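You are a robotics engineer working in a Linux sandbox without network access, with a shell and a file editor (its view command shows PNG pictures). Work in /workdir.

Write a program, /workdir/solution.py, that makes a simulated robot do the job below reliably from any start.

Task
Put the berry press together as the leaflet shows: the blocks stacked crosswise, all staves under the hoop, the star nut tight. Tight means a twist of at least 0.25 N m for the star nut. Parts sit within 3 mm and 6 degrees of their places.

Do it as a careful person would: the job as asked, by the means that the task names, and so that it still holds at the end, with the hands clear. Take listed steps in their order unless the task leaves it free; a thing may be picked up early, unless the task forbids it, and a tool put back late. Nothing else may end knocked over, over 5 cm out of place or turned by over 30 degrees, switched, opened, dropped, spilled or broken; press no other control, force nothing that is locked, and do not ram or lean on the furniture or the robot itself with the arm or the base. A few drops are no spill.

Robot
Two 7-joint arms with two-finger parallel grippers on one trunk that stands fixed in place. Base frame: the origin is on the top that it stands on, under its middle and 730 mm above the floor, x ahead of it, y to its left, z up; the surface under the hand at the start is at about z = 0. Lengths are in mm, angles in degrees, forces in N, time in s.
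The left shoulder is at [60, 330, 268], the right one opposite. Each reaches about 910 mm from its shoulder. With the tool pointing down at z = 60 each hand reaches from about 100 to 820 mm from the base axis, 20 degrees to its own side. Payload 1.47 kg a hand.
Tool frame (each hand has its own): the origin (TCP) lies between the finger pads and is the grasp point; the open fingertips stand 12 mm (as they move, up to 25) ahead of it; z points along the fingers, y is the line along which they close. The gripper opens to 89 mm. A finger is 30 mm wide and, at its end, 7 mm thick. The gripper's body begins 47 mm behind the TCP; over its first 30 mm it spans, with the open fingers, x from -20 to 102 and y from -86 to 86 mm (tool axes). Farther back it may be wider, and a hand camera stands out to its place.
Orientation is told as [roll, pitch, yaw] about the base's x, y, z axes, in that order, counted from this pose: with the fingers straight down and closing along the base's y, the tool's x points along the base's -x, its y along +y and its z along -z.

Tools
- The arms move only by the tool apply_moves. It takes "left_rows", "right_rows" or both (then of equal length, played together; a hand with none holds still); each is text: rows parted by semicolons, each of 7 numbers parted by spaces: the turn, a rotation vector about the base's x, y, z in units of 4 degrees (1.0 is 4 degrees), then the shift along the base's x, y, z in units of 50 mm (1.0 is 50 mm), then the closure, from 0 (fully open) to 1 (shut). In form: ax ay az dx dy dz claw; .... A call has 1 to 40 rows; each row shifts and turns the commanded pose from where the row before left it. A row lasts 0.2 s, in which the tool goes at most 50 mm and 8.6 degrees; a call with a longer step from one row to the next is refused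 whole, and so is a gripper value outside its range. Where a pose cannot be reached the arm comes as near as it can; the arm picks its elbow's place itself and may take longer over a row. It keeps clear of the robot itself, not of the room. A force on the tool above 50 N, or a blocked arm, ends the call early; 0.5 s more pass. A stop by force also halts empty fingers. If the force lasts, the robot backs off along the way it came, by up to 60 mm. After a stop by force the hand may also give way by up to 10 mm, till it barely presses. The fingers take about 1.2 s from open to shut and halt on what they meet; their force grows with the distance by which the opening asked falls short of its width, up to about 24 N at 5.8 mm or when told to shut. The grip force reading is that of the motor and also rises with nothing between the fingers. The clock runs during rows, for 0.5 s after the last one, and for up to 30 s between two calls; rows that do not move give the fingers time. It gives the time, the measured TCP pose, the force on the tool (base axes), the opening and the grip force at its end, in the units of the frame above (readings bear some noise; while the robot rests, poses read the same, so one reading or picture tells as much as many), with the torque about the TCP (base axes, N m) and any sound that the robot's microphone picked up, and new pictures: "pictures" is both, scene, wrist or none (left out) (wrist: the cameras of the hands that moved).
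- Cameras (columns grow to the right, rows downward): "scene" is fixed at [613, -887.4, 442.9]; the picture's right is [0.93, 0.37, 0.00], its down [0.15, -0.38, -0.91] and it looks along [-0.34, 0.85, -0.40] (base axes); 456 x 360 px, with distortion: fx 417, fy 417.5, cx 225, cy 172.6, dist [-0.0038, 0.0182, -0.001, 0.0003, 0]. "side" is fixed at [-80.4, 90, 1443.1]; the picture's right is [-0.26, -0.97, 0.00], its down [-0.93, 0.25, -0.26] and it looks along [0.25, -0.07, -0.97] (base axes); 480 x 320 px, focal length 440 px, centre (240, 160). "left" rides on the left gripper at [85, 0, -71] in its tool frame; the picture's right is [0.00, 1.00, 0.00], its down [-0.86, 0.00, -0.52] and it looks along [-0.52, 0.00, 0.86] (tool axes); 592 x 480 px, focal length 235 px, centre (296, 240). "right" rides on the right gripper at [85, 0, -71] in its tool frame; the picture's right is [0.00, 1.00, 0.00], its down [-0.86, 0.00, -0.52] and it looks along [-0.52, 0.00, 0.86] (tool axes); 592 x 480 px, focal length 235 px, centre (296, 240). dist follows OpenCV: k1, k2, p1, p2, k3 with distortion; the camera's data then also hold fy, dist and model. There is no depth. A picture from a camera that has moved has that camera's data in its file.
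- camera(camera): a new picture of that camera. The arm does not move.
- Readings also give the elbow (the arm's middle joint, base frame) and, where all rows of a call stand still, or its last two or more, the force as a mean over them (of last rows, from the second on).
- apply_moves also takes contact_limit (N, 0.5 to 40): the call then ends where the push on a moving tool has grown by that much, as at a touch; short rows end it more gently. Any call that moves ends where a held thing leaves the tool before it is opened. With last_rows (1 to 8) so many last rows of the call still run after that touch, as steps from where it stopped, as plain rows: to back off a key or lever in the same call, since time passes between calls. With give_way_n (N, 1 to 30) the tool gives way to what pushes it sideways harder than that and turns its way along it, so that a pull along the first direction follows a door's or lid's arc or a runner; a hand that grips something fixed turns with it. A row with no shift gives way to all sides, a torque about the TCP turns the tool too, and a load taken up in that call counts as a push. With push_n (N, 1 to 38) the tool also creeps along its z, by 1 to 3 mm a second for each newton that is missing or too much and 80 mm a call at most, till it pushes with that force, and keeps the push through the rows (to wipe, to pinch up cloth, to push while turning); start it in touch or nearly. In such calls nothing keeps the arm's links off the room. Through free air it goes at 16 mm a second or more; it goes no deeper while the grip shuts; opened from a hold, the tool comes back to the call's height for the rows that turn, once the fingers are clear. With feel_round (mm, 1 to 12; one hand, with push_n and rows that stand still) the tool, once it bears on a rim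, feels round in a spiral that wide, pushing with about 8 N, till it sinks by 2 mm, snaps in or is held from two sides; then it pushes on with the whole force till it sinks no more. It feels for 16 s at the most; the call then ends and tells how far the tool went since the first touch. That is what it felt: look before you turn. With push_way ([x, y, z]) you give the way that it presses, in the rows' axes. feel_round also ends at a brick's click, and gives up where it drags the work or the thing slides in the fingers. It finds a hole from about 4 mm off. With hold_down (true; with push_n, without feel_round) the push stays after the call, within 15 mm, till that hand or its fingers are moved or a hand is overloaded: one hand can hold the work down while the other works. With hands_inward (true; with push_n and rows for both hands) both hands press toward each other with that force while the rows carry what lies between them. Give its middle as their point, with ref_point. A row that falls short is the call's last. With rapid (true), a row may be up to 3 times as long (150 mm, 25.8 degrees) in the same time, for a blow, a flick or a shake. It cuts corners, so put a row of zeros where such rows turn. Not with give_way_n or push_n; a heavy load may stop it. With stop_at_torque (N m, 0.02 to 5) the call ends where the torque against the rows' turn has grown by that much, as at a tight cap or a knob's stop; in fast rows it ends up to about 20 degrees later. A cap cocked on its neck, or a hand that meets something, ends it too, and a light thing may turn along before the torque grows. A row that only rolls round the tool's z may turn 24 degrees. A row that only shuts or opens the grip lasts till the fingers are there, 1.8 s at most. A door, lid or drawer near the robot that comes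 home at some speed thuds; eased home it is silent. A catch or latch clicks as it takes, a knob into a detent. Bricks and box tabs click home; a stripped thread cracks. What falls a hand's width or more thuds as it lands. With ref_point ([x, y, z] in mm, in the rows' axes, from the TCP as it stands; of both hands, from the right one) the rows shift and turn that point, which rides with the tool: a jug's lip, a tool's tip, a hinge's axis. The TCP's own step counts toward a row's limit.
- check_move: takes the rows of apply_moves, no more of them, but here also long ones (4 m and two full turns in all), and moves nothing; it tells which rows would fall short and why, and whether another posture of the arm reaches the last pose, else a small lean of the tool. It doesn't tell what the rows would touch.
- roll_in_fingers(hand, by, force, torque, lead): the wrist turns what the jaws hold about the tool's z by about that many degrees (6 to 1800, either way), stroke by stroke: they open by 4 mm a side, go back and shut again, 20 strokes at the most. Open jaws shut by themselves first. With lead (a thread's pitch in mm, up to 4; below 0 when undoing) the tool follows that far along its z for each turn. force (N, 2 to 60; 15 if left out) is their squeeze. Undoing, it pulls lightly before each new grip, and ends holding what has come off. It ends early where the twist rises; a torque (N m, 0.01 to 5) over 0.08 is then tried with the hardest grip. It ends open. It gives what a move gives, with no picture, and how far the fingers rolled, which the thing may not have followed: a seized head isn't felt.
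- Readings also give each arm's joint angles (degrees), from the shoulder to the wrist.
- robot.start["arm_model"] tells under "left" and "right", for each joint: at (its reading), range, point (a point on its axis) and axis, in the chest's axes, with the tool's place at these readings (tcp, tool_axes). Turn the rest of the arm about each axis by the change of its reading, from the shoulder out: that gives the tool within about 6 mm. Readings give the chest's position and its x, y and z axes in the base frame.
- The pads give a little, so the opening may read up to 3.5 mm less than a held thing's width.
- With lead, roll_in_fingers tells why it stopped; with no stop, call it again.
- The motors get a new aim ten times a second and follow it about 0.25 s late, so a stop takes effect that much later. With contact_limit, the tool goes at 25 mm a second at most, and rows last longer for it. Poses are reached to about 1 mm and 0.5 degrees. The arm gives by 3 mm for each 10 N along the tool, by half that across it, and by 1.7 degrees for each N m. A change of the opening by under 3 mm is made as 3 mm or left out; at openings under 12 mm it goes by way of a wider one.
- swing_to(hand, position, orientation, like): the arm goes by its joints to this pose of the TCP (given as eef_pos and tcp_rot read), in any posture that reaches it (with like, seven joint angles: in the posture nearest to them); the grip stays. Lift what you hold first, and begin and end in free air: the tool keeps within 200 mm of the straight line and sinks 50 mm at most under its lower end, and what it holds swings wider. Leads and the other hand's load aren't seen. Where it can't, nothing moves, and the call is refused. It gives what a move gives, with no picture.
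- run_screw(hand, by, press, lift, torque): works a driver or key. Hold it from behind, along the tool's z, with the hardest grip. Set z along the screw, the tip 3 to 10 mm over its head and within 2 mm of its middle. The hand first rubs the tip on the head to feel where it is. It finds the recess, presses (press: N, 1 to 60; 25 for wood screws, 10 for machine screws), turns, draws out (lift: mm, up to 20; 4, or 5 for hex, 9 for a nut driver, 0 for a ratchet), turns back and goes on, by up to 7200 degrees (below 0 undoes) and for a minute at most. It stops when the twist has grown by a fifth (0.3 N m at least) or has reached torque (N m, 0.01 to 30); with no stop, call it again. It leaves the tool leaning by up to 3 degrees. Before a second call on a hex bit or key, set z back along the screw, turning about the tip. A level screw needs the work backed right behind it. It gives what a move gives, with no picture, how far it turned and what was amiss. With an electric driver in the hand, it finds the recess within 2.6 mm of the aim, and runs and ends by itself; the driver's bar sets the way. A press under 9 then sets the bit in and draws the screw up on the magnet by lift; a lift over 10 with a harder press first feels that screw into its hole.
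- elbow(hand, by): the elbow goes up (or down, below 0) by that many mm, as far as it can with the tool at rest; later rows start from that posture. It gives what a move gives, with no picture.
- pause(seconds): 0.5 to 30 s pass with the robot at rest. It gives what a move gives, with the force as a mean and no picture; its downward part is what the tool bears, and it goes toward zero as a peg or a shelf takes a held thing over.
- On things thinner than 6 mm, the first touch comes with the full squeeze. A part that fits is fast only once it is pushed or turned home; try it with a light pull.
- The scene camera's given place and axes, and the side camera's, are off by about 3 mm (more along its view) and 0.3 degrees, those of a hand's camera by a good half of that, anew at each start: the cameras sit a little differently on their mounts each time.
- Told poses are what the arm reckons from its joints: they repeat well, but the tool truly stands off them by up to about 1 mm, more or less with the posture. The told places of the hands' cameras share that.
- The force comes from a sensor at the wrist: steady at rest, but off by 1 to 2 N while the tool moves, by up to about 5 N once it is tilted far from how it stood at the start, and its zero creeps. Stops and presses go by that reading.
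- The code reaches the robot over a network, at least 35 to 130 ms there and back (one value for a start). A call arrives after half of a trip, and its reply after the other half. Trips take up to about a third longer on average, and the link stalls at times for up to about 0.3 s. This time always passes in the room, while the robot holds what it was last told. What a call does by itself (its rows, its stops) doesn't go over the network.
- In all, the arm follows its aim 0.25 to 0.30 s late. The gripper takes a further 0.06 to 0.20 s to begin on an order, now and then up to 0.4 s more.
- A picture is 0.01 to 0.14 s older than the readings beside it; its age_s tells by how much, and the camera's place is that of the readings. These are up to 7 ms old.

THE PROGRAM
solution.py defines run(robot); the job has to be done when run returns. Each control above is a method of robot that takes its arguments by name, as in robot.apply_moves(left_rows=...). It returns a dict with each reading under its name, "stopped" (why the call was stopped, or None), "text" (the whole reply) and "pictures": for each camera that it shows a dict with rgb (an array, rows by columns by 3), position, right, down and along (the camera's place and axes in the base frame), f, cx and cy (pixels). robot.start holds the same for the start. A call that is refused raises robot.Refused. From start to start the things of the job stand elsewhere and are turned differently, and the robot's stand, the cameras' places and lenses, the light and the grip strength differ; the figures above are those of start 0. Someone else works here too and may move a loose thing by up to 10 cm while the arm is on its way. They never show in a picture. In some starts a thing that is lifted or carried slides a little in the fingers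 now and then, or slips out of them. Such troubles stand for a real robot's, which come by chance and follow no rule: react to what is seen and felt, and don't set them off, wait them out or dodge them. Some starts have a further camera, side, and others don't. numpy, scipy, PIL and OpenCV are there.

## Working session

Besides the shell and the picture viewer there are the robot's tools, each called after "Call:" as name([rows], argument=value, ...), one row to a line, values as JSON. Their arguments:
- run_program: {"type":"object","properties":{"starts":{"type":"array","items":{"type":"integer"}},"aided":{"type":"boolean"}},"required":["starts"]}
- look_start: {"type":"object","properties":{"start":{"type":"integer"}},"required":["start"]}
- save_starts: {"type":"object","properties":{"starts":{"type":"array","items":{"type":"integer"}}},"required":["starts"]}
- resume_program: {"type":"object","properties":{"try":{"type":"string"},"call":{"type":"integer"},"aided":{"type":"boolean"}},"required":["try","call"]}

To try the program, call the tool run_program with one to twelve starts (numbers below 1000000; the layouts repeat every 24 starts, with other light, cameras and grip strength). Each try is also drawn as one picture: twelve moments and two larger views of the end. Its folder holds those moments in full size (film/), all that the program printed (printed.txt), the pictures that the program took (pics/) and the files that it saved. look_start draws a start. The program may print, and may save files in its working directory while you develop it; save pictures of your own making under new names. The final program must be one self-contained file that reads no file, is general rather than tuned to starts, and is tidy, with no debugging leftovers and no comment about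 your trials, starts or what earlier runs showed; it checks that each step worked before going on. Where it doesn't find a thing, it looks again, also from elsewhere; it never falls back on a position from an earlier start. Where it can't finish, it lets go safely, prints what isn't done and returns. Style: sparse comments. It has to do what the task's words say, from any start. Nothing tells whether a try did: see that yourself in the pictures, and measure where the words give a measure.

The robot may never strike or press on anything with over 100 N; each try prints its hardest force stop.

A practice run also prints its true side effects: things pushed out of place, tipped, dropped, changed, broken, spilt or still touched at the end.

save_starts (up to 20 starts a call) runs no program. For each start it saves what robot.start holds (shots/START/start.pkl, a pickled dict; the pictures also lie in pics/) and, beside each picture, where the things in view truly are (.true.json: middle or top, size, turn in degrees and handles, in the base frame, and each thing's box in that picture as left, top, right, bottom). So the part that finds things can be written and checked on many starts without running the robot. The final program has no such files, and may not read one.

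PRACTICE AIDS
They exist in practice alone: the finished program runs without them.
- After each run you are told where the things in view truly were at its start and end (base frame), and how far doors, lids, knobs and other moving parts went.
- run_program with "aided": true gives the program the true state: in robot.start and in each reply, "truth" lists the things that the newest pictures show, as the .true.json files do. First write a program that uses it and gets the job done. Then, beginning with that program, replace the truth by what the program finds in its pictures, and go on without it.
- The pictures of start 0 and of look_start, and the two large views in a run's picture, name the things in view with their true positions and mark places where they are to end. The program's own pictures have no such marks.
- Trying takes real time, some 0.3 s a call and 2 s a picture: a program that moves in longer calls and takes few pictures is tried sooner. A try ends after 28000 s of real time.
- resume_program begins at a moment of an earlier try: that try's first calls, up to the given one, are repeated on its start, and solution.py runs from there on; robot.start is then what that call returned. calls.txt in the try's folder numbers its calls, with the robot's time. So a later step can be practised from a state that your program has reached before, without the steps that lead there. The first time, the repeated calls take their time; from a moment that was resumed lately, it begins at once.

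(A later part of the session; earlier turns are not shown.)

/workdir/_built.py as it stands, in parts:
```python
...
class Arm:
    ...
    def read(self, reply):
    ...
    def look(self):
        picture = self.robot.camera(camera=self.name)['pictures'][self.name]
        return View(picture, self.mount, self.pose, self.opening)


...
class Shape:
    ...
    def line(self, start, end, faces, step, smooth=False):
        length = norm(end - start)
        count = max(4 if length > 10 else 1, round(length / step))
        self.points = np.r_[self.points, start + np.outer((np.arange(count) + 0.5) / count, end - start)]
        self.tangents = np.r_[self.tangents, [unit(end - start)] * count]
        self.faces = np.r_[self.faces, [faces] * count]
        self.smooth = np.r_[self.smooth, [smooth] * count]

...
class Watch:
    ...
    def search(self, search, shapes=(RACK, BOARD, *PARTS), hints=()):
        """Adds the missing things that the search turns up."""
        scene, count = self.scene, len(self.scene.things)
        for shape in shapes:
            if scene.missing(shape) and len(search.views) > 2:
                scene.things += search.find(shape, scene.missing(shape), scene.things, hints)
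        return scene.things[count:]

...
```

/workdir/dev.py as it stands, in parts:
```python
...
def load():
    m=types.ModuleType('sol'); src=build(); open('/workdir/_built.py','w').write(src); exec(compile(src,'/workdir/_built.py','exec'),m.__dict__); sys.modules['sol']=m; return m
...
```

```bash
cd /workdir && cat src/c_shapes.py; cat rl.py
```

```text
# ---------------------------------------------------------------- shapes

MAT, MAT_HALF = 8.0, vec(163.5, 419)
SLOT_RADIUS, SLOT_FLOOR, RING_TOP, SPINDLE_TOP = 64.0, 28.2, 43.0, 125.3
NUT_HEIGHT, NUT_ON_TIP = 47.0, 121.0


class Shape:
    """A thing's edges (to see it), skin points (to keep clear of it) and inner boxes (which hide others)."""

    def __init__(self, name, count=1, colour=None, convincing=0.5):
        self.name, self.count, self.colour, self.convincing = name, count, colour, convincing
        self.points, self.tangents, self.skin = np.empty((3, 0, 3))
        self.faces, self.solids = np.empty((2, 0, 2, 3))
        self.smooth = np.empty(0, bool)

    def line(self, start, end, faces, step, smooth=False):
        length = norm(end - start)
        count = max(4 if length > 10 else 1, round(length / step))
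        self.points = np.r_[self.points, start + np.outer((np.arange(count) + 0.5) / count, end - start)]
        self.tangents = np.r_[self.tangents, [unit(end - start)] * count]
        self.faces = np.r_[self.faces, [faces] * count]
        self.smooth = np.r_[self.smooth, [smooth] * count]

    def wall(self, corners, low, high, step=5.0):
        """A round wall, which shows an edge only where it turns away from the eye."""
        outward = unit(np.cross(np.roll(corners, -1, 0) - corners, EZ))
        for corner, faces in zip(corners, zip(np.roll(outward, 1, 0), outward)):
            self.line(corner + low * EZ, corner + high * EZ, faces, step, smooth=True)
        return self

    def outline(self, corners, z, step=6.0, up=EZ, closed=True):
        """A level edge that runs with the material on its left."""
        corners = corners + z * EZ
        for a, b in list(zip(corners, np.roll(corners, -1, 0)))[:None if closed else -1]:
            outward = unit(np.cross(b - a, EZ))
            self.line(a, b, (up, outward), step)
        return self

    def pad(self, corners, low, high, step=4.0):
        """Skin on the walls and the top of a convex prism."""
        middle = corners.mean(0)
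        rim = np.concatenate([np.linspace(a, b, int(norm(b - a) / step) + 1, endpoint=False)
                              for a, b in zip(corners, np.roll(corners, -1, 0))])
        walls = [rim + z * EZ for z in np.linspace(low, high, int((high - low) / step / 1.5) + 2)]
        rings = np.linspace(0, 1, int(norm(rim - middle).min() / step / 2) + 1, endpoint=False)
        top = [middle + share * (rim[::2] - middle) + high * EZ for share in rings]
        self.skin = np.concatenate([self.skin, *walls, *top])
        return self

    def rings(self, radii, z):
        self.skin = np.concatenate([self.skin] + [circle(radius, step=4) + z * EZ for radius in radii])
        return self

    def solid(self, half_x, half_y, low, high, x=0.0, y=0.0):
        self.solids = np.r_[self.solids, [[(x, y, (low + high) / 2), (half_x, half_y, (high - low) / 2)]]]
        return self

    def middle(self):
        return (self.skin.min(0) + self.skin.max(0)) / 2

    def radius(self):
        return norm(self.skin - self.middle).max()

    def core(self):
        """Points a little under the skin."""
        inside = self.middle + np.clip(self.skin - self.middle, -self.inset, self.inset)
        return inside[::1 + len(inside) // 300]

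    def inset(self):
        return np.maximum(np.ptp(self.skin, axis=0) / 2 - 3, 0)

    def box(self, size, step=7.0, skin_step=4.0, rounding=0.6):
        self.half = vec(*size) / 2
        x, y, z = self.half - rounding
        corners = oblong(x, y)
        self.outline(corners, z, step).outline(corners, -z, step, up=-EZ)
        for corner in corners:
            self.line(corner - z * EZ, corner + z * EZ, np.diag(np.sign(corner))[:2], step)
        x, y, z = self.half
        return self.pad(oblong(x, y), -z, z, skin_step).solid(x, y, -z, z)


def wooden(low, high, r, g, b):
    hue = np.degrees(np.arctan2(g - b, r - g))
    return np.sum((hue > low) & (hue < high) & (r - b > 0.07 * (r + g + b))) / (0.9 * len(r) + 1)


def colourless(r, g, b):
    return np.sum(np.abs(r - b) < 0.1 * (r + g + b + 30)) / (0.35 * len(r) + 1)


def oblong(x, y):
    return vec((x, y, 0), (-x, y, 0), (-x, -y, 0), (x, -y, 0))


def circle(radius, first=0.0, last=360.0, step=5.0):
    count = max(12, int(np.radians(abs(last - first)) * radius / step))
    return polar(radius, np.linspace(first, last, count, endpoint=abs(last - first) < 360))


def make_press():
    press = Shape('base', convincing=0.3)
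    press.outline(circle(79.1, step=8), RING_TOP, 8).outline(polar(54.2, np.arange(360, 0, -18)), RING_TOP, 9)
    for k in range(10):
        slot = flat(0, 0, 0, 36 * k)(oblong(6.35, 15.9)[::-1] + SLOT_RADIUS * EX)
        press.outline(slot, RING_TOP, 7)
    press.outline(circle(97.2, -168, 168, 8), 41.2, 8, closed=False)
    press.outline(circle(91.7, 168, -168, 8), 41.2, 8, closed=False)
    for side in (-1, 1):
        wall = oblong(12, 2) + vec(-109, 15.5 * side, 0)
        press.outline(wall, 41.2, 4).pad(wall, 25, 42)
    press.wall(circle(4.9), 50, SPINDLE_TOP - 2, 8).outline(circle(4.8), SPINDLE_TOP)
    press.pad(circle(5), SLOT_FLOOR, SPINDLE_TOP)
    press.pad(circle(97), 10, SLOT_FLOOR).rings((54, 62, 70, 79, 92, 97), RING_TOP).rings((54, 97), 36)
    for side in (-75, 75):
        press.solid(3, 14, SLOT_FLOOR, RING_TOP, x=side).solid(14, 3, SLOT_FLOOR, RING_TOP, y=side)
    return press.solid(68, 68, 15, SLOT_FLOOR)


def make_plate():
    arc = circle(50.7, 1, 179)
    notch = vec((-14.9, 0.7, 0), (-5.7, 12.15, 0), (5.7, 12.15, 0), (14.9, 0.7, 0))
    outline = np.r_[arc, notch]
    plate = Shape('half plate', 2, convincing=0.46).outline(outline, 16).outline(outline, 0, 7, up=-EZ)
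    return plate.pad(arc, 0, 16).solid(32, 12, 0, 16, y=25)


def make_nut():
    angles = np.arange(0, 360, 7.5)
    lobes, rim = (polar(radius + 1.88 * np.cos(np.radians(6 * angles)), angles) for radius in (22.9, 23.8))
    nut, barrel = Shape('star nut', 1, colourless, 0.38), circle(13.9, step=4)
    nut.outline(lobes, 46.5).outline(rim, 27.1, up=-EZ).outline(barrel, -1.2, up=-EZ)
    nut.wall(barrel, 0, 20, 4).wall(polar(25.7, np.arange(0, 360, 60)), 28.5, 44.5, 4)
    nut.pad(lobes, 28, NUT_HEIGHT).pad(circle(13), 0, 28)
    return nut.solid(9, 9, 0, 28).solid(14, 14, 28, 45).solid(20, 6, 29, 45).solid(6, 20, 29, 45)


def make_rack():
    rack = Shape('rack', 2, convincing=0.42).box((270, 32, 20), 10, rounding=0)
    for k in range(-2, 3):
        rack.outline(oblong(16.5, 6.7)[::-1] + 54 * k * EX, 10, 8)
    return rack


PRESS, PLATE, NUT, RACK = make_press(), make_plate(), make_nut(), make_rack()
STRAINER = Shape('strainer').outline(circle(52), 3).outline(circle(10.6, step=3), 19).outline(circle(6.1)[::-1], 19)
STRAINER.pad(circle(52), 0, 3).pad(circle(10.6), 3, 19).solid(36, 36, 0, 3)
DISC = Shape('thrust disc').outline(circle(29, step=3), 10).outline(circle(29, step=4), 0, up=-EZ)
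DISC.outline(circle(8)[::-1], 10).pad(circle(29), 0, 10)
DISC.solid(7, 18, 0, 10, x=15).solid(7, 18, 0, 10, x=-15).solid(18, 7, 0, 10, y=15).solid(18, 7, 0, 10, y=-15)
HOOP = Shape('hoop').outline(circle(77.6), 18).outline(circle(56.5)[::-1], 18)
HOOP.outline(circle(77.6, step=8), 0, 8, up=-EZ).rings([77.6], 0).rings([77.6], 9).rings((56.5, 67, 77.6), 18)
BLOCK = Shape('block', 4, functools.partial(wooden, 4, 35)).box((74, 22, 26), 6)
STAVE = Shape('stave', 10, functools.partial(wooden, 22, 80), 0.53).box((31, 12, 100), 6, rounding=0.75)
BOARD = Shape('leaflet', convincing=0.42).box((420, 305, 4), 12, 5, 0).solid(210, 150, -80, 1)
BOARD_SLOPE = 60.0
UNDERLAY = Shape('mat', convincing=0.3).outline(oblong(*MAT_HALF), MAT, 15)
UNDERLAY.skin = Shape('rim').outline(oblong(*MAT_HALF), MAT, 4).points


def make_stand():
    """The robot's camera mast and the feet of its arms."""
    stand = Shape('stand').pad(circle(46), 0, 55).pad(oblong(74, 26) - 6 * EX, 60, 105, 6)
    stand.pad(circle(30) - 30 * EX, 100, 300, 8)
    for y in (-330, 330):
        stand.pad(circle(64) + (60, y, 0), 0, 13).pad(circle(52) + (60, y, 0), 13, 150, 6)
        stand.pad(circle(64) + (60, y, 0), 150, 330, 8).solid(42, 42, 14, 300, 60, y)
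    return stand.solid(32, 32, 0, 85).solid(74, 26, 85, 104, -6)


STAND = make_stand()


class Thing:
    def __init__(self, shape, pose, score=0.0):
        self.shape, self.pose, self.score = shape, pose, score
        self.seat, self.moves, self.level = None, 0, False

    @property
    def skin(self):
        return self.pose(self.shape.skin)

    @property
    def middle(self):
        return self.pose(self.shape.middle)


def hand_boxes(opening):
    """Middles and half sizes of the boxes that enclose the gripper; the first four are the fingers."""
    gap, tip = opening / 2, reach(opening)
    spans = [((-15, side * gap, tip - back), (15, side * (gap + thick), tip - front))
             for front, back, thick in ((0, 10, 7), (10, 40, 12)) for side in (-1, 1)]
    spans += [((-15, side * min(gap, 20), -60), (15, side * (gap + thick), tip - front))
              for front, thick in ((40, 24), (55, 41)) for side in (-1, 1)]
    spans += [((-20, -53, -72), (26, 53, -47)), ((-28, -53, -85), (30, 53, -72)), ((-38, -53, -160), (38, 53, -85)),
              ((-58, -18, -115), (-35, 18, -80)), ((70, -15, -98), (104, 15, -60)), ((35, -8, -125), (85, 8, -85))]
    spans = np.array(spans, float)
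    return spans.mean(1), np.abs(spans[:, 1] - spans[:, 0]) / 2


CORNERS = np.array(list(itertools.product((-1, 1), repeat=3)), float)


def hand_corners(opening):
    middles, halves = hand_boxes(opening)
    return middles[:, None] + halves[:, None] * CORNERS
from vt import *
import glob,os
def f1(v): return '('+' '.join('%.1f'%x for x in np.ravel(v))+')'
class FR:
    def __init__(s,st): s.start=st
def state(run,n):
    f=[f for f in sorted(glob.glob(f'runs/{run}/ov/*.state')) if int(os.path.basename(f)[:4])<=n][-1]
    d=pickle.load(open(f,'rb')); J=Job(FR(d['start'])); J.scene.things[:]=[]
    for n,t,R,sc,lv,mv,seat in d['things']:
        k=Thing(SH[n],Pose(t,R),sc); k.level,k.moves=lv,mv; k.seat=STAGES[seat[0][0]].seats[seat[0][1]] if seat else None; J.scene.things.append(k)
    for a,e in zip(J.arms,d['arms']):
        a.mount.error,a.mount.white,a.claw,a.aim,a.width=e['error'],e['white'],e['claw'],Pose(*e['aim']),e['width']
    return J
def view(run,n,J=None):
    d=pickle.load(open(f'runs/{run}/ov/%04d.view'%n,'rb')); t,R=d['told']
    if J: m=J.arms[HANDS.index(d['hand'])].mount
    else: m=Mount(); m.error,m.white=d['error'],d['white']
    v=View(dict(position=t,right=R[:,0],down=R[:,1],along=R[:,2],f=d['f'],cx=d['centre'][0]+.5,cy=d['centre'][1]+.5,rgb=cv2.imdecode(d['jpg'],1)),m,Pose(*d['tool']),d['opening']); v.truth=d['truth']; v.hand=d['hand']; v.n=n
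    return v
def numbers(run): return [int(os.path.basename(f)[:4]) for f in sorted(glob.glob(f'runs/{run}/ov/*.view'))]
def near(J,p,shape=None): return min([t for t in J.scene.things if shape in (None,t.shape)],key=lambda t:norm(t.middle-p))
def scene_at(run,n):
    """job with the scene as it was at view n, and the view"""
    d=pickle.load(open(f'runs/{run}/ov/%04d.view'%n,'rb')); J=state(run,max(n,int(os.path.basename(sorted(glob.glob(f'runs/{run}/ov/*.state'))[0])[:4])))
    J.scene.things[:]=[]
    for nm,t,R,lv,seat in d['things']:
        k=Thing(SH[nm],Pose(t,R)); k.level=lv; k.seat=seat or None; J.scene.things.append(k)
    v=view(run,n,J); arm=J.arms[HANDS.index(d['hand'])]; arm.pose=arm.aim=v.tool; arm.opening=d['opening']; arm.load=None
    if d['hold']:
        nm,t,R,TR=d['hold']; arm.hold=Pose(t,R); arm.load=near(J,(v.tool@arm.hold)(SH[nm].middle),SH[nm]); arm.load.pose=v.tool@arm.hold
        arm.taken=Way(Pose(R=TR),Grasp(Pose(),0),0)
    return J,arm,v
NAME={'round strainer':STRAINER,'half pressing plate':PLATE,'press block':BLOCK,'red thrust disc':DISC,'basket stave':STAVE}
def err(t,truth):
    L=[k for k in truth if NAME.get(k['name']) is t.shape]
    if not L: return None
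    k=min(L,key=lambda k:norm(np.array(k['centre'])-t.middle)); e=t.middle-k['centre']
    return e if norm(e)<30 else None
```

View /workdir/start0/pics/000_side.png

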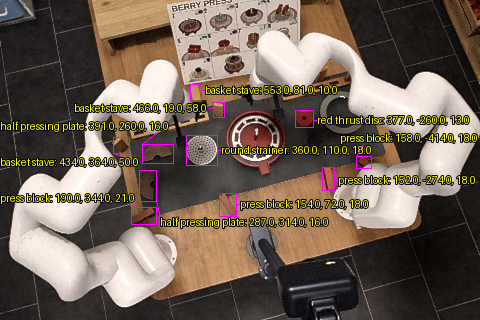

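```bash
cd /workdir && cat > t_table.py <<'E'
import pickle,numpy as np,cv2,glob,sys
out=[]
for s in map(int,sys.argv[1:]):
    st=pickle.load(open(f'shots/{s}/start.pkl','rb'))
    p=st['pictures'].get('side')
    if p is None: print(s,'no side'); continue
    xs=np.arange(-300,1000,3.);ys=np.arange(-800,900,3.)
    P=np.stack(np.broadcast_arrays(xs[::-1,None],ys[None,::-1],0.),-1)-p['position']
    x,y,z=(P@np.array(p[k]) for k in ('right','down','along'))
    im=cv2.remap(np.ascontiguousarray(p['rgb'][...,::-1]),(p['cx']+p['f']*x/z-.5).astype('f'),(p['cy']+p['f']*y/z-.5).astype('f'),1)
    for yy in range(-700,900,100):
        u=int((ys[-1]-yy)/3); cv2.line(im,(u,0),(u,im.shape[0]),(0,255,0) if yy else (0,0,255),1); cv2.putText(im,str(yy//100),(u+2,12),0,.4,(255,255,255))
    for xx in range(-200,1000,100):
        v=int((xs[-1]-xx)/3); cv2.line(im,(0,v),(im.shape[1],v),(0,255,0) if xx else (0,0,255),1); cv2.putText(im,str(xx//100),(2,v-2),0,.4,(255,255,255))
    out.append(im); print(s)
cv2.imwrite('v/table.png',np.vstack([np.hstack(out[i:i+2]) for i in range(0,len(out)-1,2)]))
E
python t_table.py 0 6 9 10 13 8 15 23 33 37
```

```text
0
6
9
10
13
8
15
23
33
37
```

View /workdir/v/table.png

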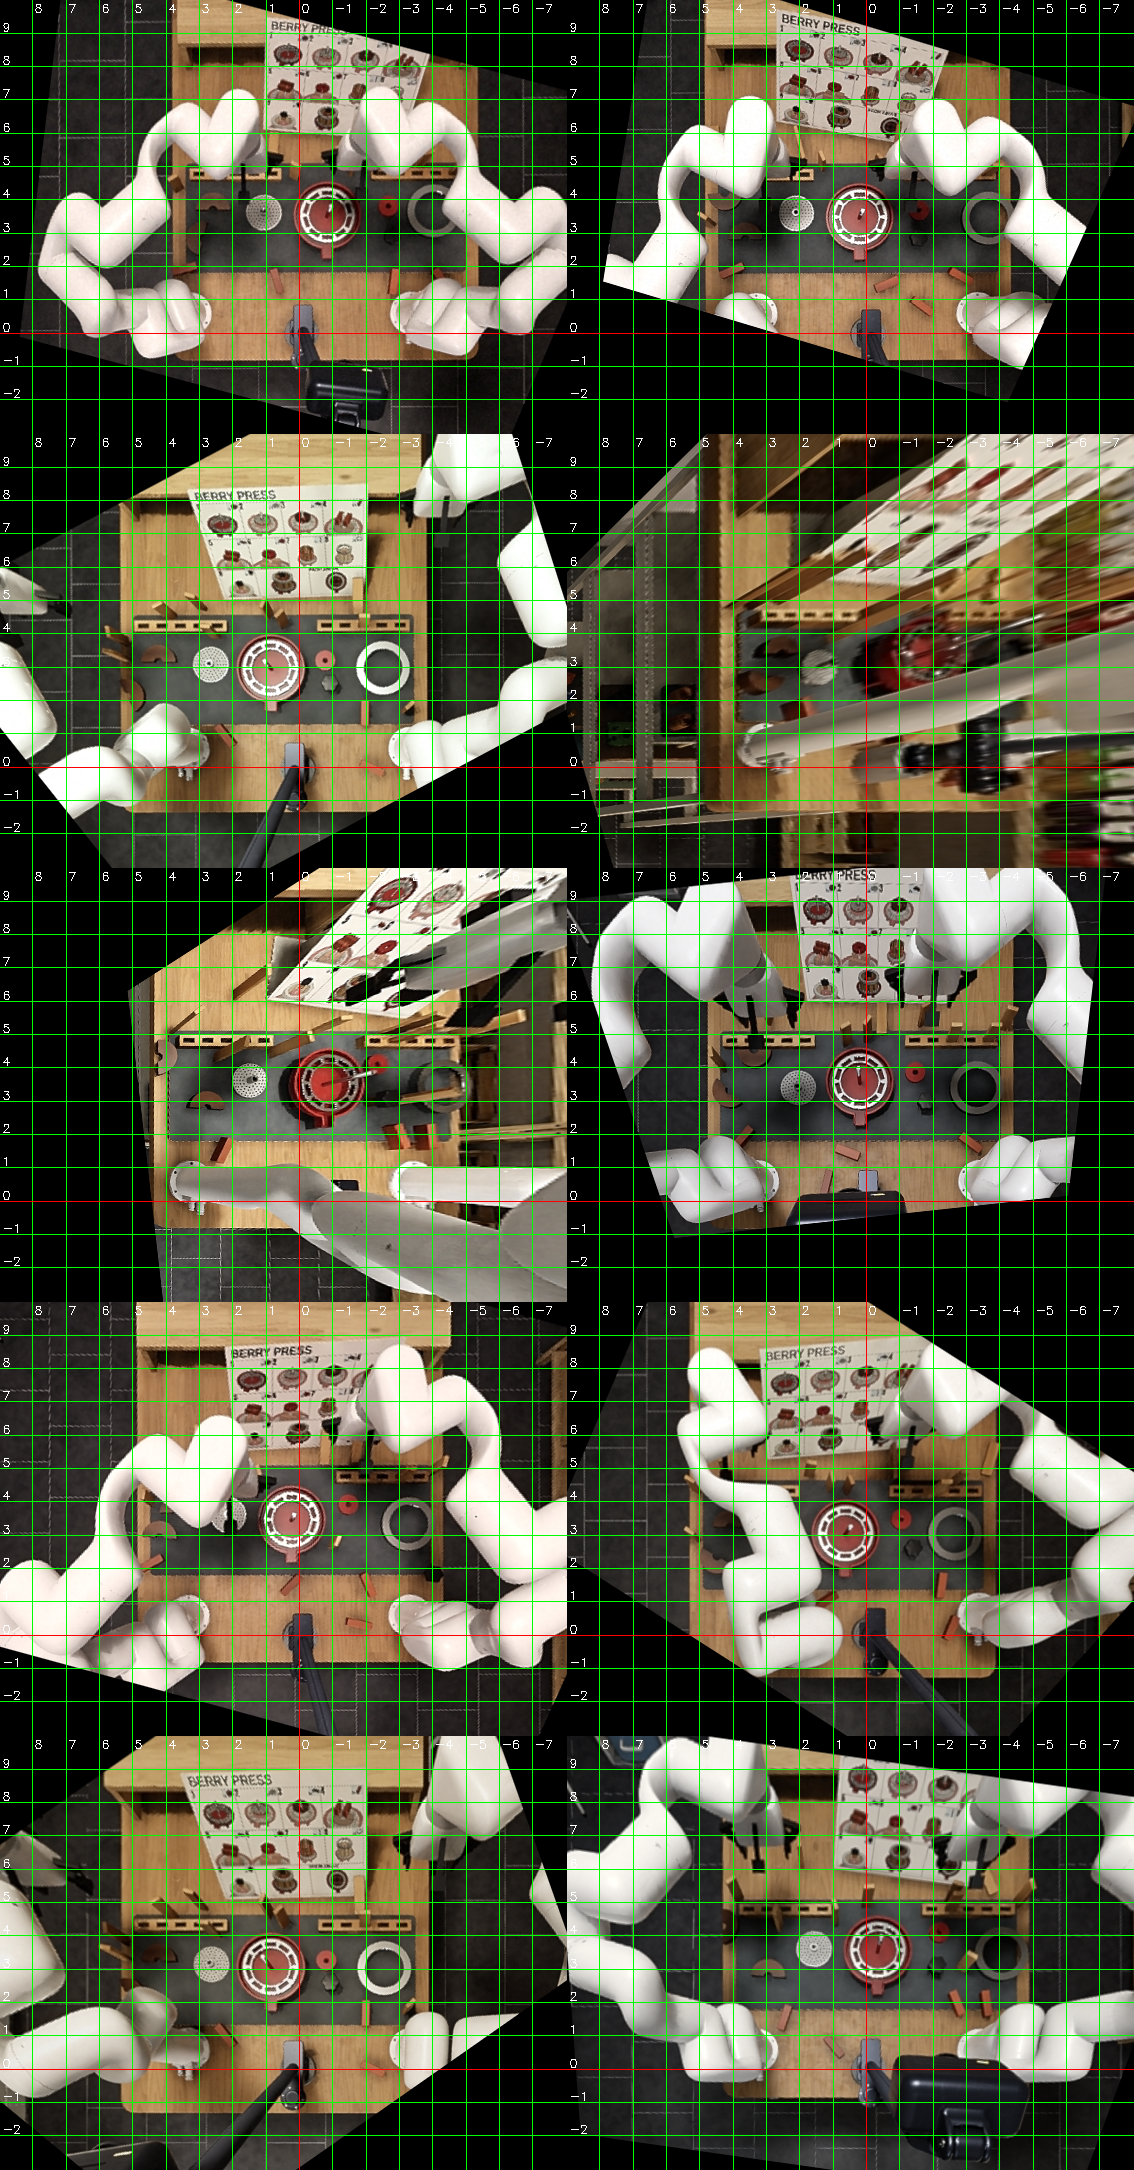

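```bash
cd /workdir
cat t_slips.py; python t_slips.py 2>&1 | tail -110
```

```text
import glob,re,collections,numpy as np
tot=collections.Counter(); rows=[]; nruns=0; carry=collections.Counter()
for f in sorted(glob.glob('runs/0*/log.txt')):
    L=open(f).read().split('\n'); part=None; press=None; prev=None; n=0; c=0; inj=-99
    for i,l in enumerate(L):
        m=re.search(r'PLAN .*?\ds ([a-z ]+) \(([-\d. ]+)\)',l)
        if m: part=m.group(1); src=np.array(m.group(2).split(),float); c+=1; fin='final' in l
        m=re.search(r'^.{15}      (base|press)\S* \(([-\d. ]+)\)',l)
        if m and press is None: press=np.array(m.group(2).split(),float)
        m=re.search(r'\. (\w+) ([lr]) \(([-\d. ]+)\)',l)
        if 'INJECT drop' in l: inj=i
        if m:
            p=np.array(m.group(3).split(),float)
            if 'held thing left' in l and i-inj>5 and press is not None:
                rows.append((f[5:-8],part,m.group(1),'r %3.0f'%np.hypot(*(p-press)[:2]),'z %3.0f'%p[2],'from pick %3.0f'%np.hypot(*(p-src)[:2]),'prev z %3.0f'%prev[2], 'prev r %3.0f'%np.hypot(*(prev-press)[:2]),l[:5])); n+=1
            prev=p
    if c>15: carry[n]+=1
for r in rows: print(*r)
print(carry, collections.Counter(r[1] for r in rows))
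022_start1 strainer apply r 161 z 124 from pick  10 prev z  43 prev r 161  119 
022_start1 half plate swing r 152 z 260 from pick 212 prev z 218 prev r 385  202 
023_start1 stave apply r 157 z 253 from pick  10 prev z 271 prev r 157  724 
027_start2 block apply r 388 z 106 from pick  35 prev z  32 prev r 388  185 
028_start5 thrust disc apply r 182 z 149 from pick   1 prev z  32 prev r 182  284 
028_start5 stave apply r 337 z 177 from pick   2 prev z 111 prev r 336  360 
028_start5 stave apply r 184 z 166 from pick   0 prev z 111 prev r 183  605 
028_start6 block swing r 199 z 193 from pick  16 prev z 190 prev r 201  245 
031_start7 block apply r 363 z 101 from pick  12 prev z  40 prev r 363  243 
031_start7 stave swing r 180 z 242 from pick 302 prev z 216 prev r 163  535 
031_start9 thrust disc apply r 162 z 120 from pick   2 prev z  31 prev r 162  380 
032_start10 thrust disc apply r 181 z 166 from pick   0 prev z  32 prev r 181  500 
032_start10 hoop apply r 262 z 169 from pick  66 prev z  35 prev r 262  826 
032_start8 half plate apply r 286 z  50 from pick  29 prev z  41 prev r 284  144 
032_start9 half plate apply r 313 z 184 from pick  28 prev z  41 prev r 313  140 
032_start9 star nut swing r 170 z 223 from pick   2 prev z 224 prev r 170  662 
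033_start15 block swing r 285 z 214 from pick 196 prev z 198 prev r 427  198 
033_start15 stave apply r 173 z 167 from pick   2 prev z 270 prev r 174  741 
033_start16 stave apply r 357 z 271 from pick   1 prev z 111 prev r 357  483 
034_start11 half plate apply r 304 z 183 from pick  29 prev z  40 prev r 305  134 
034_start12 half plate apply r 363 z 200 from pick  27 prev z  41 prev r 364  153 
034_start12 stave apply r 233 z 154 from pick  16 prev z  33 prev r 233  551 
034_start12 hoop apply r 330 z 104 from pick  66 prev z  35 prev r 330  617 
034_start14 stave swing r 179 z 263 from pick 547 prev z 263 prev r 427  792 
035_start1 stave apply r 168 z 187 from pick   1 prev z 111 prev r 168  371 
035_start1 stave apply r 230 z 166 from pick 197 prev z 257 prev r 229  611 
035_start17 block apply r 208 z  84 from pick  20 prev z  38 prev r 208  215 
035_start17 stave apply r 237 z 249 from pick   0 prev z 112 prev r 236  413 
035_start17 stave swing r 163 z 274 from pick 298 prev z 271 prev r 437  504 
035_start17 stave apply r 201 z 225 from pick 220 prev z 257 prev r 201  598 
035_start19 stave apply r 344 z 230 from pick   1 prev z 103 prev r 344  390 
035_start19 stave apply r 257 z 174 from pick  33 prev z 243 prev r 257  608 
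038_start15 half plate apply r 353 z 202 from pick  32 prev z  42 prev r 353  156 
038_start15 half plate apply r  36 z  96 from pick 305 prev z 201 prev r  35  192 
038_start15 half plate apply r  33 z  82 from pick  33 prev z  81 prev r  34  240 
038_start21 block apply r 198 z  92 from pick   1 prev z  36 prev r 197  318 
038_start21 block apply r 197 z 135 from pick   1 prev z  35 prev r 197  347 
039_start11 block apply r 183 z 141 from pick   8 prev z  34 prev r 183  440 
039_start20 half plate apply r  39 z  84 from pick  33 prev z  85 prev r  39  252 
044_start42 stave apply r 329 z 197 from pick  40 prev z  30 prev r 329  942 
044_start42 stave apply r 173 z 183 from pick 163 prev z 271 prev r 174 1181 
044_start44 stave apply r 317 z 150 from pick   1 prev z 102 prev r 317  436 
044_start44 stave apply r 155 z 220 from pick   0 prev z 111 prev r 156  718 
044_start44 stave apply r 190 z 192 from pick  40 prev z  38 prev r 190 1032 
045_start46 strainer apply r 195 z  84 from pick   9 prev z  42 prev r 195  110 
045_start46 block swing r  73 z 204 from pick 265 prev z 196 prev r 318  396 
045_start46 block swing r 373 z 234 from pick  90 prev z 207 prev r 374  521 
045_start46 stave apply r 322 z 272 from pick   0 prev z 111 prev r 322  756 
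045_start46 stave apply r 180 z 210 from pick   2 prev z 111 prev r 180  844 
045_start47 half plate apply r 419 z  59 from pick  34 prev z  42 prev r 419  152 
045_start49 stave apply r 151 z 149 from pick  59 prev z  40 prev r 152  576 
045_start53 strainer apply r 187 z  84 from pick  10 prev z  41 prev r 187  114 
047_start67 half plate apply r  34 z 135 from pick 388 prev z  85 prev r  33  209 
047_start68 strainer apply r 184 z 191 from pick  10 prev z  42 prev r 184  110 
047_start68 half plate apply r 363 z  71 from pick  28 prev z  41 prev r 364  221 
047_start68 stave apply r 429 z 150 from pick   1 prev z 103 prev r 430  503 
047_start68 hoop swing r 219 z 203 from pick 138 prev z 195 prev r 277  789 
047_start68 hoop apply r 246 z 146 from pick  66 prev z  35 prev r 246  857 
047_start70 block swing r 363 z 220 from pick 195 prev z 350 prev r 548  314 
047_start70 stave apply r 179 z 137 from pick 548 prev z 264 prev r 179  404 
047_start70 stave apply r 179 z 172 from pick 547 prev z 137 prev r 179  406 
047_start72 half plate apply r 382 z 195 from pick  27 prev z  40 prev r 381  160 
047_start72 block apply r 200 z 163 from pick   2 prev z  36 prev r 199  354 
047_start75 block apply r 195 z  60 from pick  19 prev z  57 prev r 198  263 
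047_start75 block apply r 195 z 107 from pick  18 prev z  59 prev r 195  265 
047_start75 thrust disc apply r 181 z 194 from pick   0 prev z  32 prev r 181  513 
047_start75 thrust disc apply r 181 z 193 from pick   1 prev z  32 prev r 181  580 
047_start75 star nut apply r 377 z 160 from pick  19 prev z  40 prev r 383  939 
047_start76 thrust disc apply r 197 z 121 from pick   1 prev z  32 prev r 197  306 
047_start76 stave apply r 453 z 169 from pick  24 prev z  31 prev r 453  594 
047_start76 stave apply r 454 z 186 from pick  24 prev z  30 prev r 453  663 
047_start77 star nut swing r 159 z 226 from pick   8 prev z 224 prev r 168  626 
050_start80 half plate apply r 422 z 168 from pick  27 prev z  41 prev r 422  174 
050_start82 stave apply r 236 z 220 from pick   6 prev z 110 prev r 236  879 
050_start84 stave apply r 429 z 199 from pick   1 prev z 111 prev r 429  420 
050_start84 stave swing r 192 z 269 from pick  10 prev z 199 prev r 177  607 
051_start100 stave apply r 396 z 211 from pick 214 prev z 242 prev r 396  660 
051_start90 half plate apply r 312 z 189 from pick  29 prev z  40 prev r 312  135 
051_start90 half plate apply r 319 z 201 from pick  28 prev z  40 prev r 319  223 
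051_start90 half plate swing r 378 z 200 from pick  29 prev z 200 prev r 378  292 
051_start90 block apply r 179 z 133 from pick 264 prev z 205 prev r 179  486 
051_start90 stave apply r 210 z 183 from pick   1 prev z 103 prev r 210  715 
051_start91 stave apply r 238 z 177 from pick   1 prev z 111 prev r 238  342 
051_start91 hoop apply r 375 z 114 from pick  66 prev z  36 prev r 375  747 
051_start92 thrust disc apply r  59 z  91 from pick   9 prev z  81 prev r  55  879 
051_start97 thrust disc apply r 181 z 159 from pick   1 prev z  32 prev r 181  284 
052_start103 strainer apply r 184 z 202 from pick  10 prev z  41 prev r 184  112 
052_start103 thrust disc apply r 181 z 126 from pick   1 prev z  31 prev r 181  384 
052_start103 stave apply r 350 z 269 from pick   1 prev z 110 prev r 351  475 
052_start105 strainer apply r 198 z 201 from pick  11 prev z  42 prev r 198  118 
052_start108 stave apply r 187 z 101 from pick 230 prev z 196 prev r 186  561 
052_start108 star nut apply r 180 z 202 from pick   0 prev z  64 prev r 181  692 
052_start109 half plate apply r 454 z 145 from pick  33 prev z  37 prev r 443  158 
052_start110 stave apply r 403 z 272 from pick   0 prev z 103 prev r 404  365 
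052_start110 stave apply r 403 z 272 from pick   0 prev z 272 prev r 403  366 
052_start111 thrust disc apply r 181 z 138 from pick   0 prev z  32 prev r 181  357 
052_start111 star nut apply r 296 z 214 from pick   3 prev z  64 prev r 296  752 
052_start111 star nut apply r 218 z 205 from pick  22 prev z  42 prev r 218  955 
052_start111 star nut swing r 179 z 165 from pick  38 prev z 164 prev r 179 1019 
052_start112 stave swing r 404 z 370 from pick 206 prev z 201 prev r 378  535 
Counter({0: 42, 1: 20, 2: 14, 3: 6, 5: 4, 4: 2}) Counter({'stave': 39, 'half plate': 18, 'block': 15, 'thrust disc': 10, 'star nut': 7, 'strainer': 6, 'hoop': 5})
```

```bash
cd /workdir && cat > t_routes.py <<'E'
import glob,re,sys,collections,numpy as np
OFF={6:(0,100),8:(0,100),15:(0,100),19:(0,100),21:(0,100),9:(-50,150),23:(-50,150),10:(-50,50),13:(0,50)}
tot=collections.Counter()
for f in sorted(glob.glob('runs/*/log.txt')):
    r=f.split('/')[1]
    if int(r[:3])<int(sys.argv[1]): continue
    s=int(r.split('start')[1]); ox,oy=OFF.get(s%24,(0,0))
    L=open(f).read().split('\n'); cur=None
    for l in L:
        if ' PLAN ' in l and 'failed' not in l: cur=dict(plan=l,sw=[],ref=0)
        elif cur is None: continue
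        elif ' refine ' in l: cur['ref']=1
        elif '. swing' in l and cur['ref']:
            p=list(map(float,re.search(r'swing . \(([^)]*)\)',l).group(1).split())); cur['sw'].append(p)
        elif '  load ' in l or 'TROUBLE' in l:
            if cur['sw']:
                tot[len(cur['sw'])]+=1
                v=np.array(cur['sw'][:-1]).reshape(-1,3)
                if len(v):
                    home=any(abs(abs(p[1])-470)<2 and abs(p[0]-270)<2 for p in v); tot['home']+=home
                    if int(r[:3])>=int(sys.argv[2]): print(r,cur['plan'][:5],re.sub(r' y-?[\d.]+ t[\d.]+ sc\S+','',cur['plan'][16:]).split(' gap')[0][5:],'HOME' if home else '',v.round().astype(int).tolist())
            cur=None
print(tot)
E
python t_routes.py 40 50 | cut -c1-220 | tail -60
```

```text
051_start94  383  upper blocks 3.3s block (153.6 -371.0 11.0) right ASIDE to (334.6 124.3 18.8)  [[364, -355, 268]]
051_start94  414  upper blocks 0.3s block (333.3 123.6 18.8) left ASIDE to (334.6 124.3 20.8)  [[326, 135, 241]]
051_start94  645  staves 0.3s stave (557.7 -209.1 21.7) left ASIDE to (375.1 -245.7 58.1) HOME [[468, -175, 128], [269, 470, 350], [510, 179, 361]]
051_start96  108  strainer 0.1s strainer (360.9 110.6 17.5) left final to (340.8 -74.3 40.4)  [[337, 35, 238]]
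051_start96  329  upper blocks 3.6s block (152.8 -273.3 16.9) right ASIDE to (226.0 95.5 21.1) HOME [[270, -470, 350]]
051_start96  560  staves 0.9s stave (553.3 81.9 9.9) left ASIDE to (366.0 105.6 58.1)  [[502, 207, 288]]
051_start96  601  staves 14.6s stave (548.6 -263.8 5.9) right ASIDE to (366.0 105.6 58.1)  [[508, -70, 215]]
051_start96  856  star nut 0.6s star nut (363.9 -253.7 29.7) left ASIDE to (356.1 -264.4 7.8)  [[379, -221, 256]]
051_start96  964  star nut 2.1s star nut (308.7 -238.4 31.3) left ASIDE to (285.7 -252.7 30.2)  [[359, -241, 263]]
051_start96  993  star nut 11.5s star nut (306.7 -265.1 31.4) right ASIDE to (327.9 -344.1 30.2)  [[267, -310, 186]]
051_start96 1016  star nut 0.4s star nut (316.6 -363.5 30.1) right ASIDE to (316.1 -364.4 7.8)  [[277, -354, 242]]
051_start97  196  lower blocks 1.8s block (220.6 -393.6 21.6) right final to (340.3 -95.8 71.1)  [[313, -241, 228]]
051_start97  500  staves 0.3s stave (569.4 165.9 15.4) right ASIDE to (365.6 165.8 58.1)  [[436, 120, 172]]
051_start97  543  staves 0.5s stave (556.9 112.6 9.6) left ASIDE to (365.6 115.8 58.1)  [[410, 174, 176]]
051_start98  108  strainer 0.1s strainer (348.5 111.4 17.0) left final to (340.2 -74.9 40.2)  [[327, 36, 238]]
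051_start98  182  strainer 0.1s strainer (331.7 104.8 17.3) left final to (340.2 -74.9 40.2)  [[313, 30, 239]]
052_start101  102  strainer 0.2s strainer (338.2 114.7 17.5) left final to (340.4 -74.4 40.3)  [[319, 36, 240]]
052_start101  462  staves 0.3s stave (574.1 228.8 15.3) right ASIDE to (365.2 225.6 58.1)  [[433, 200, 178]]
052_start101  562  staves 0.3s stave (585.0 -505.8 5.9) right ASIDE to (365.3 105.6 58.1)  [[435, -136, 296]]
052_start102  173  lower blocks 2.0s block (82.5 -163.7 12.9) right final to (340.5 46.1 71.1) HOME [[270, -470, 350]]
052_start102  240  upper blocks 1.1s block (226.3 195.1 18.9) left ASIDE to (225.5 194.5 20.9)  [[232, 201, 241]]
052_start102  286  upper blocks 2.5s block (172.7 -274.8 19.1) right ASIDE to (225.5 194.5 20.9) HOME [[270, -470, 350]]
052_start102  493  staves 0.4s stave (566.1 198.9 15.1) left ASIDE to (365.4 204.6 57.9)  [[485, 327, 294]]
052_start102  535  staves 0.2s stave (580.5 327.3 5.9) left ASIDE to (365.3 324.6 57.8)  [[475, 281, 296]]
052_start103  169  strainer 0.1s strainer (360.9 107.6 17.2) left final to (339.7 -75.5 40.2)  [[335, 34, 237]]
052_start103  668  staves 0.4s stave (558.0 -104.0 21.2) right ASIDE to (364.6 104.9 57.9)  [[482, -21, 268]]
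052_start103  748  staves 0.6s stave (559.9 -289.5 15.6) left ASIDE to (364.6 204.9 57.9)  [[540, 124, 305]]
052_start103  830  staves 0.4s stave (569.7 -380.7 5.9) right ASIDE to (364.6 104.9 57.9)  [[465, -101, 279]]
052_start104  262  upper blocks 0.8s block (224.6 194.1 19.0) left ASIDE to (225.3 194.2 20.9)  [[229, 200, 240]]
052_start104  321  upper blocks 1.6s block (172.5 -300.0 19.1) right ASIDE to (225.3 194.2 20.9) HOME [[270, -470, 350]]
052_start104  759  staves 0.4s stave (543.7 -39.9 10.3) left ASIDE to (365.3 204.4 57.9)  [[440, 203, 175]]
052_start105  175  strainer 0.2s strainer (307.4 261.0 17.3) left final to (289.5 74.6 40.1)  [[276, 162, 289]]
052_start105  400  upper blocks 2.2s block (98.5 212.9 16.7) left ASIDE to (214.8 264.9 21.0) HOME [[270, 470, 350]]
052_start105  447  upper blocks 2.9s block (1.5 -217.3 12.9) right ASIDE to (214.8 264.9 21.0) HOME [[270, -470, 350], [538, -254, 328]]
052_start105  680  staves 0.7s stave (503.2 -177.6 33.4) left ASIDE to (314.8 254.9 57.9)  [[478, 182, 244]]
052_start105  916  staves 0.2s stave (175.1 214.8 58.1) left final to (269.6 13.7 91.2)  [[233, 116, 260]]
052_start106  382  lower blocks 6.3s block (195.1 155.1 19.0) right ASIDE to (195.3 155.0 21.0)  [[204, 176, 307]]
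052_start106  565  upper blocks 1.9s block (-27.2 -240.5 13.0) right ASIDE to (175.3 145.0 21.0) HOME [[25, -166, 369], [121, -166, 317], [269, -471, 350]]
052_start106  789  staves 0.4s stave (508.3 -177.4 26.8) right ASIDE to (315.3 155.0 58.0) HOME [[444, -29, 260], [270, -471, 350], [448, -285, 309]]
052_start107  102  strainer 0.6s strainer (360.4 109.5 17.3) left final to (340.4 -75.6 40.3)  [[335, 34, 238]]
052_start107  493  staves 0.3s stave (571.8 -348.3 15.3) right ASIDE to (365.4 104.4 57.9)  [[470, -94, 283]]
052_start107  537  staves 0.4s stave (562.3 -264.7 10.8) left ASIDE to (365.4 104.4 57.9)  [[499, 16, 262]]
052_start108  102  strainer 0.4s strainer (360.6 109.9 17.4) left final to (340.6 -75.2 40.3)  [[336, 34, 238]]
052_start108  201  lower blocks 7.3s block (121.2 -158.9 12.9) left final to (340.5 -53.3 71.1) HOME [[269, 469, 350]]
052_start109  102  strainer 0.9s strainer (360.2 160.0 17.5) left final to (340.4 -25.0 40.2)  [[327, 80, 234]]
052_start109  671  lower blocks 4.4s block (69.0 100.5 13.0) right final to (340.5 -45.9 71.1) HOME [[270, -470, 350]]
052_start110  107  strainer 0.1s strainer (359.4 109.5 17.2) left final to (339.5 -75.5 40.2)  [[335, 35, 237]]
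052_start110  206  lower blocks 5.5s block (112.3 -155.2 12.9) right final to (340.2 -97.3 71.1) HOME [[269, -470, 351]]
052_start110  578  staves 0.3s stave (559.8 -284.3 15.3) left ASIDE to (364.6 104.6 57.9)  [[536, -3, 181]]
052_start111  303  upper blocks 2.5s block (36.5 -176.4 12.9) right ASIDE to (224.6 193.9 21.1)  [[160, 35, 309]]
052_start111  613  staves 0.8s stave (553.8 -75.2 33.3) left ASIDE to (364.7 -156.1 57.9)  [[456, -107, 277]]
052_start111  810  star nut 1.6s star nut (221.7 -268.8 28.5) left ASIDE to (218.1 -288.7 32.8) HOME [[270, 470, 350]]
052_start111  836  star nut 1.9s star nut (223.7 -266.8 32.8) left ASIDE to (201.3 -267.9 32.8) HOME [[270, 470, 351], [475, 171, 322]]
052_start111 1007  star nut 0.2s star nut (379.9 -163.8 29.8) left ASIDE to (354.7 -166.1 7.9)  [[342, -154, 164]]
052_start111 1272  star nut 10.9s star nut (342.3 -94.1 28.1) right ASIDE to (344.7 -166.1 7.9)  [[325, -161, 227]]
052_start112  109  strainer 0.3s strainer (360.0 109.8 17.3) left final to (339.9 -75.1 40.2)  [[334, 35, 238]]
052_start112  154  half plates 0.2s half plate (399.1 297.1 15.8) left final to (340.6 -74.2 49.9)  [[376, 112, 253]]
052_start112  243  upper blocks 1.7s block (224.6 95.8 19.2) left ASIDE to (225.1 94.8 21.2)  [[195, 169, 151]]
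052_start112  774  staves 0.7s stave (554.5 -160.1 5.8) right ASIDE to (365.1 104.8 58.1)  [[421, -55, 272]]
Counter({1: 1270, 2: 188, 'home': 43, 4: 9, 3: 4})
```

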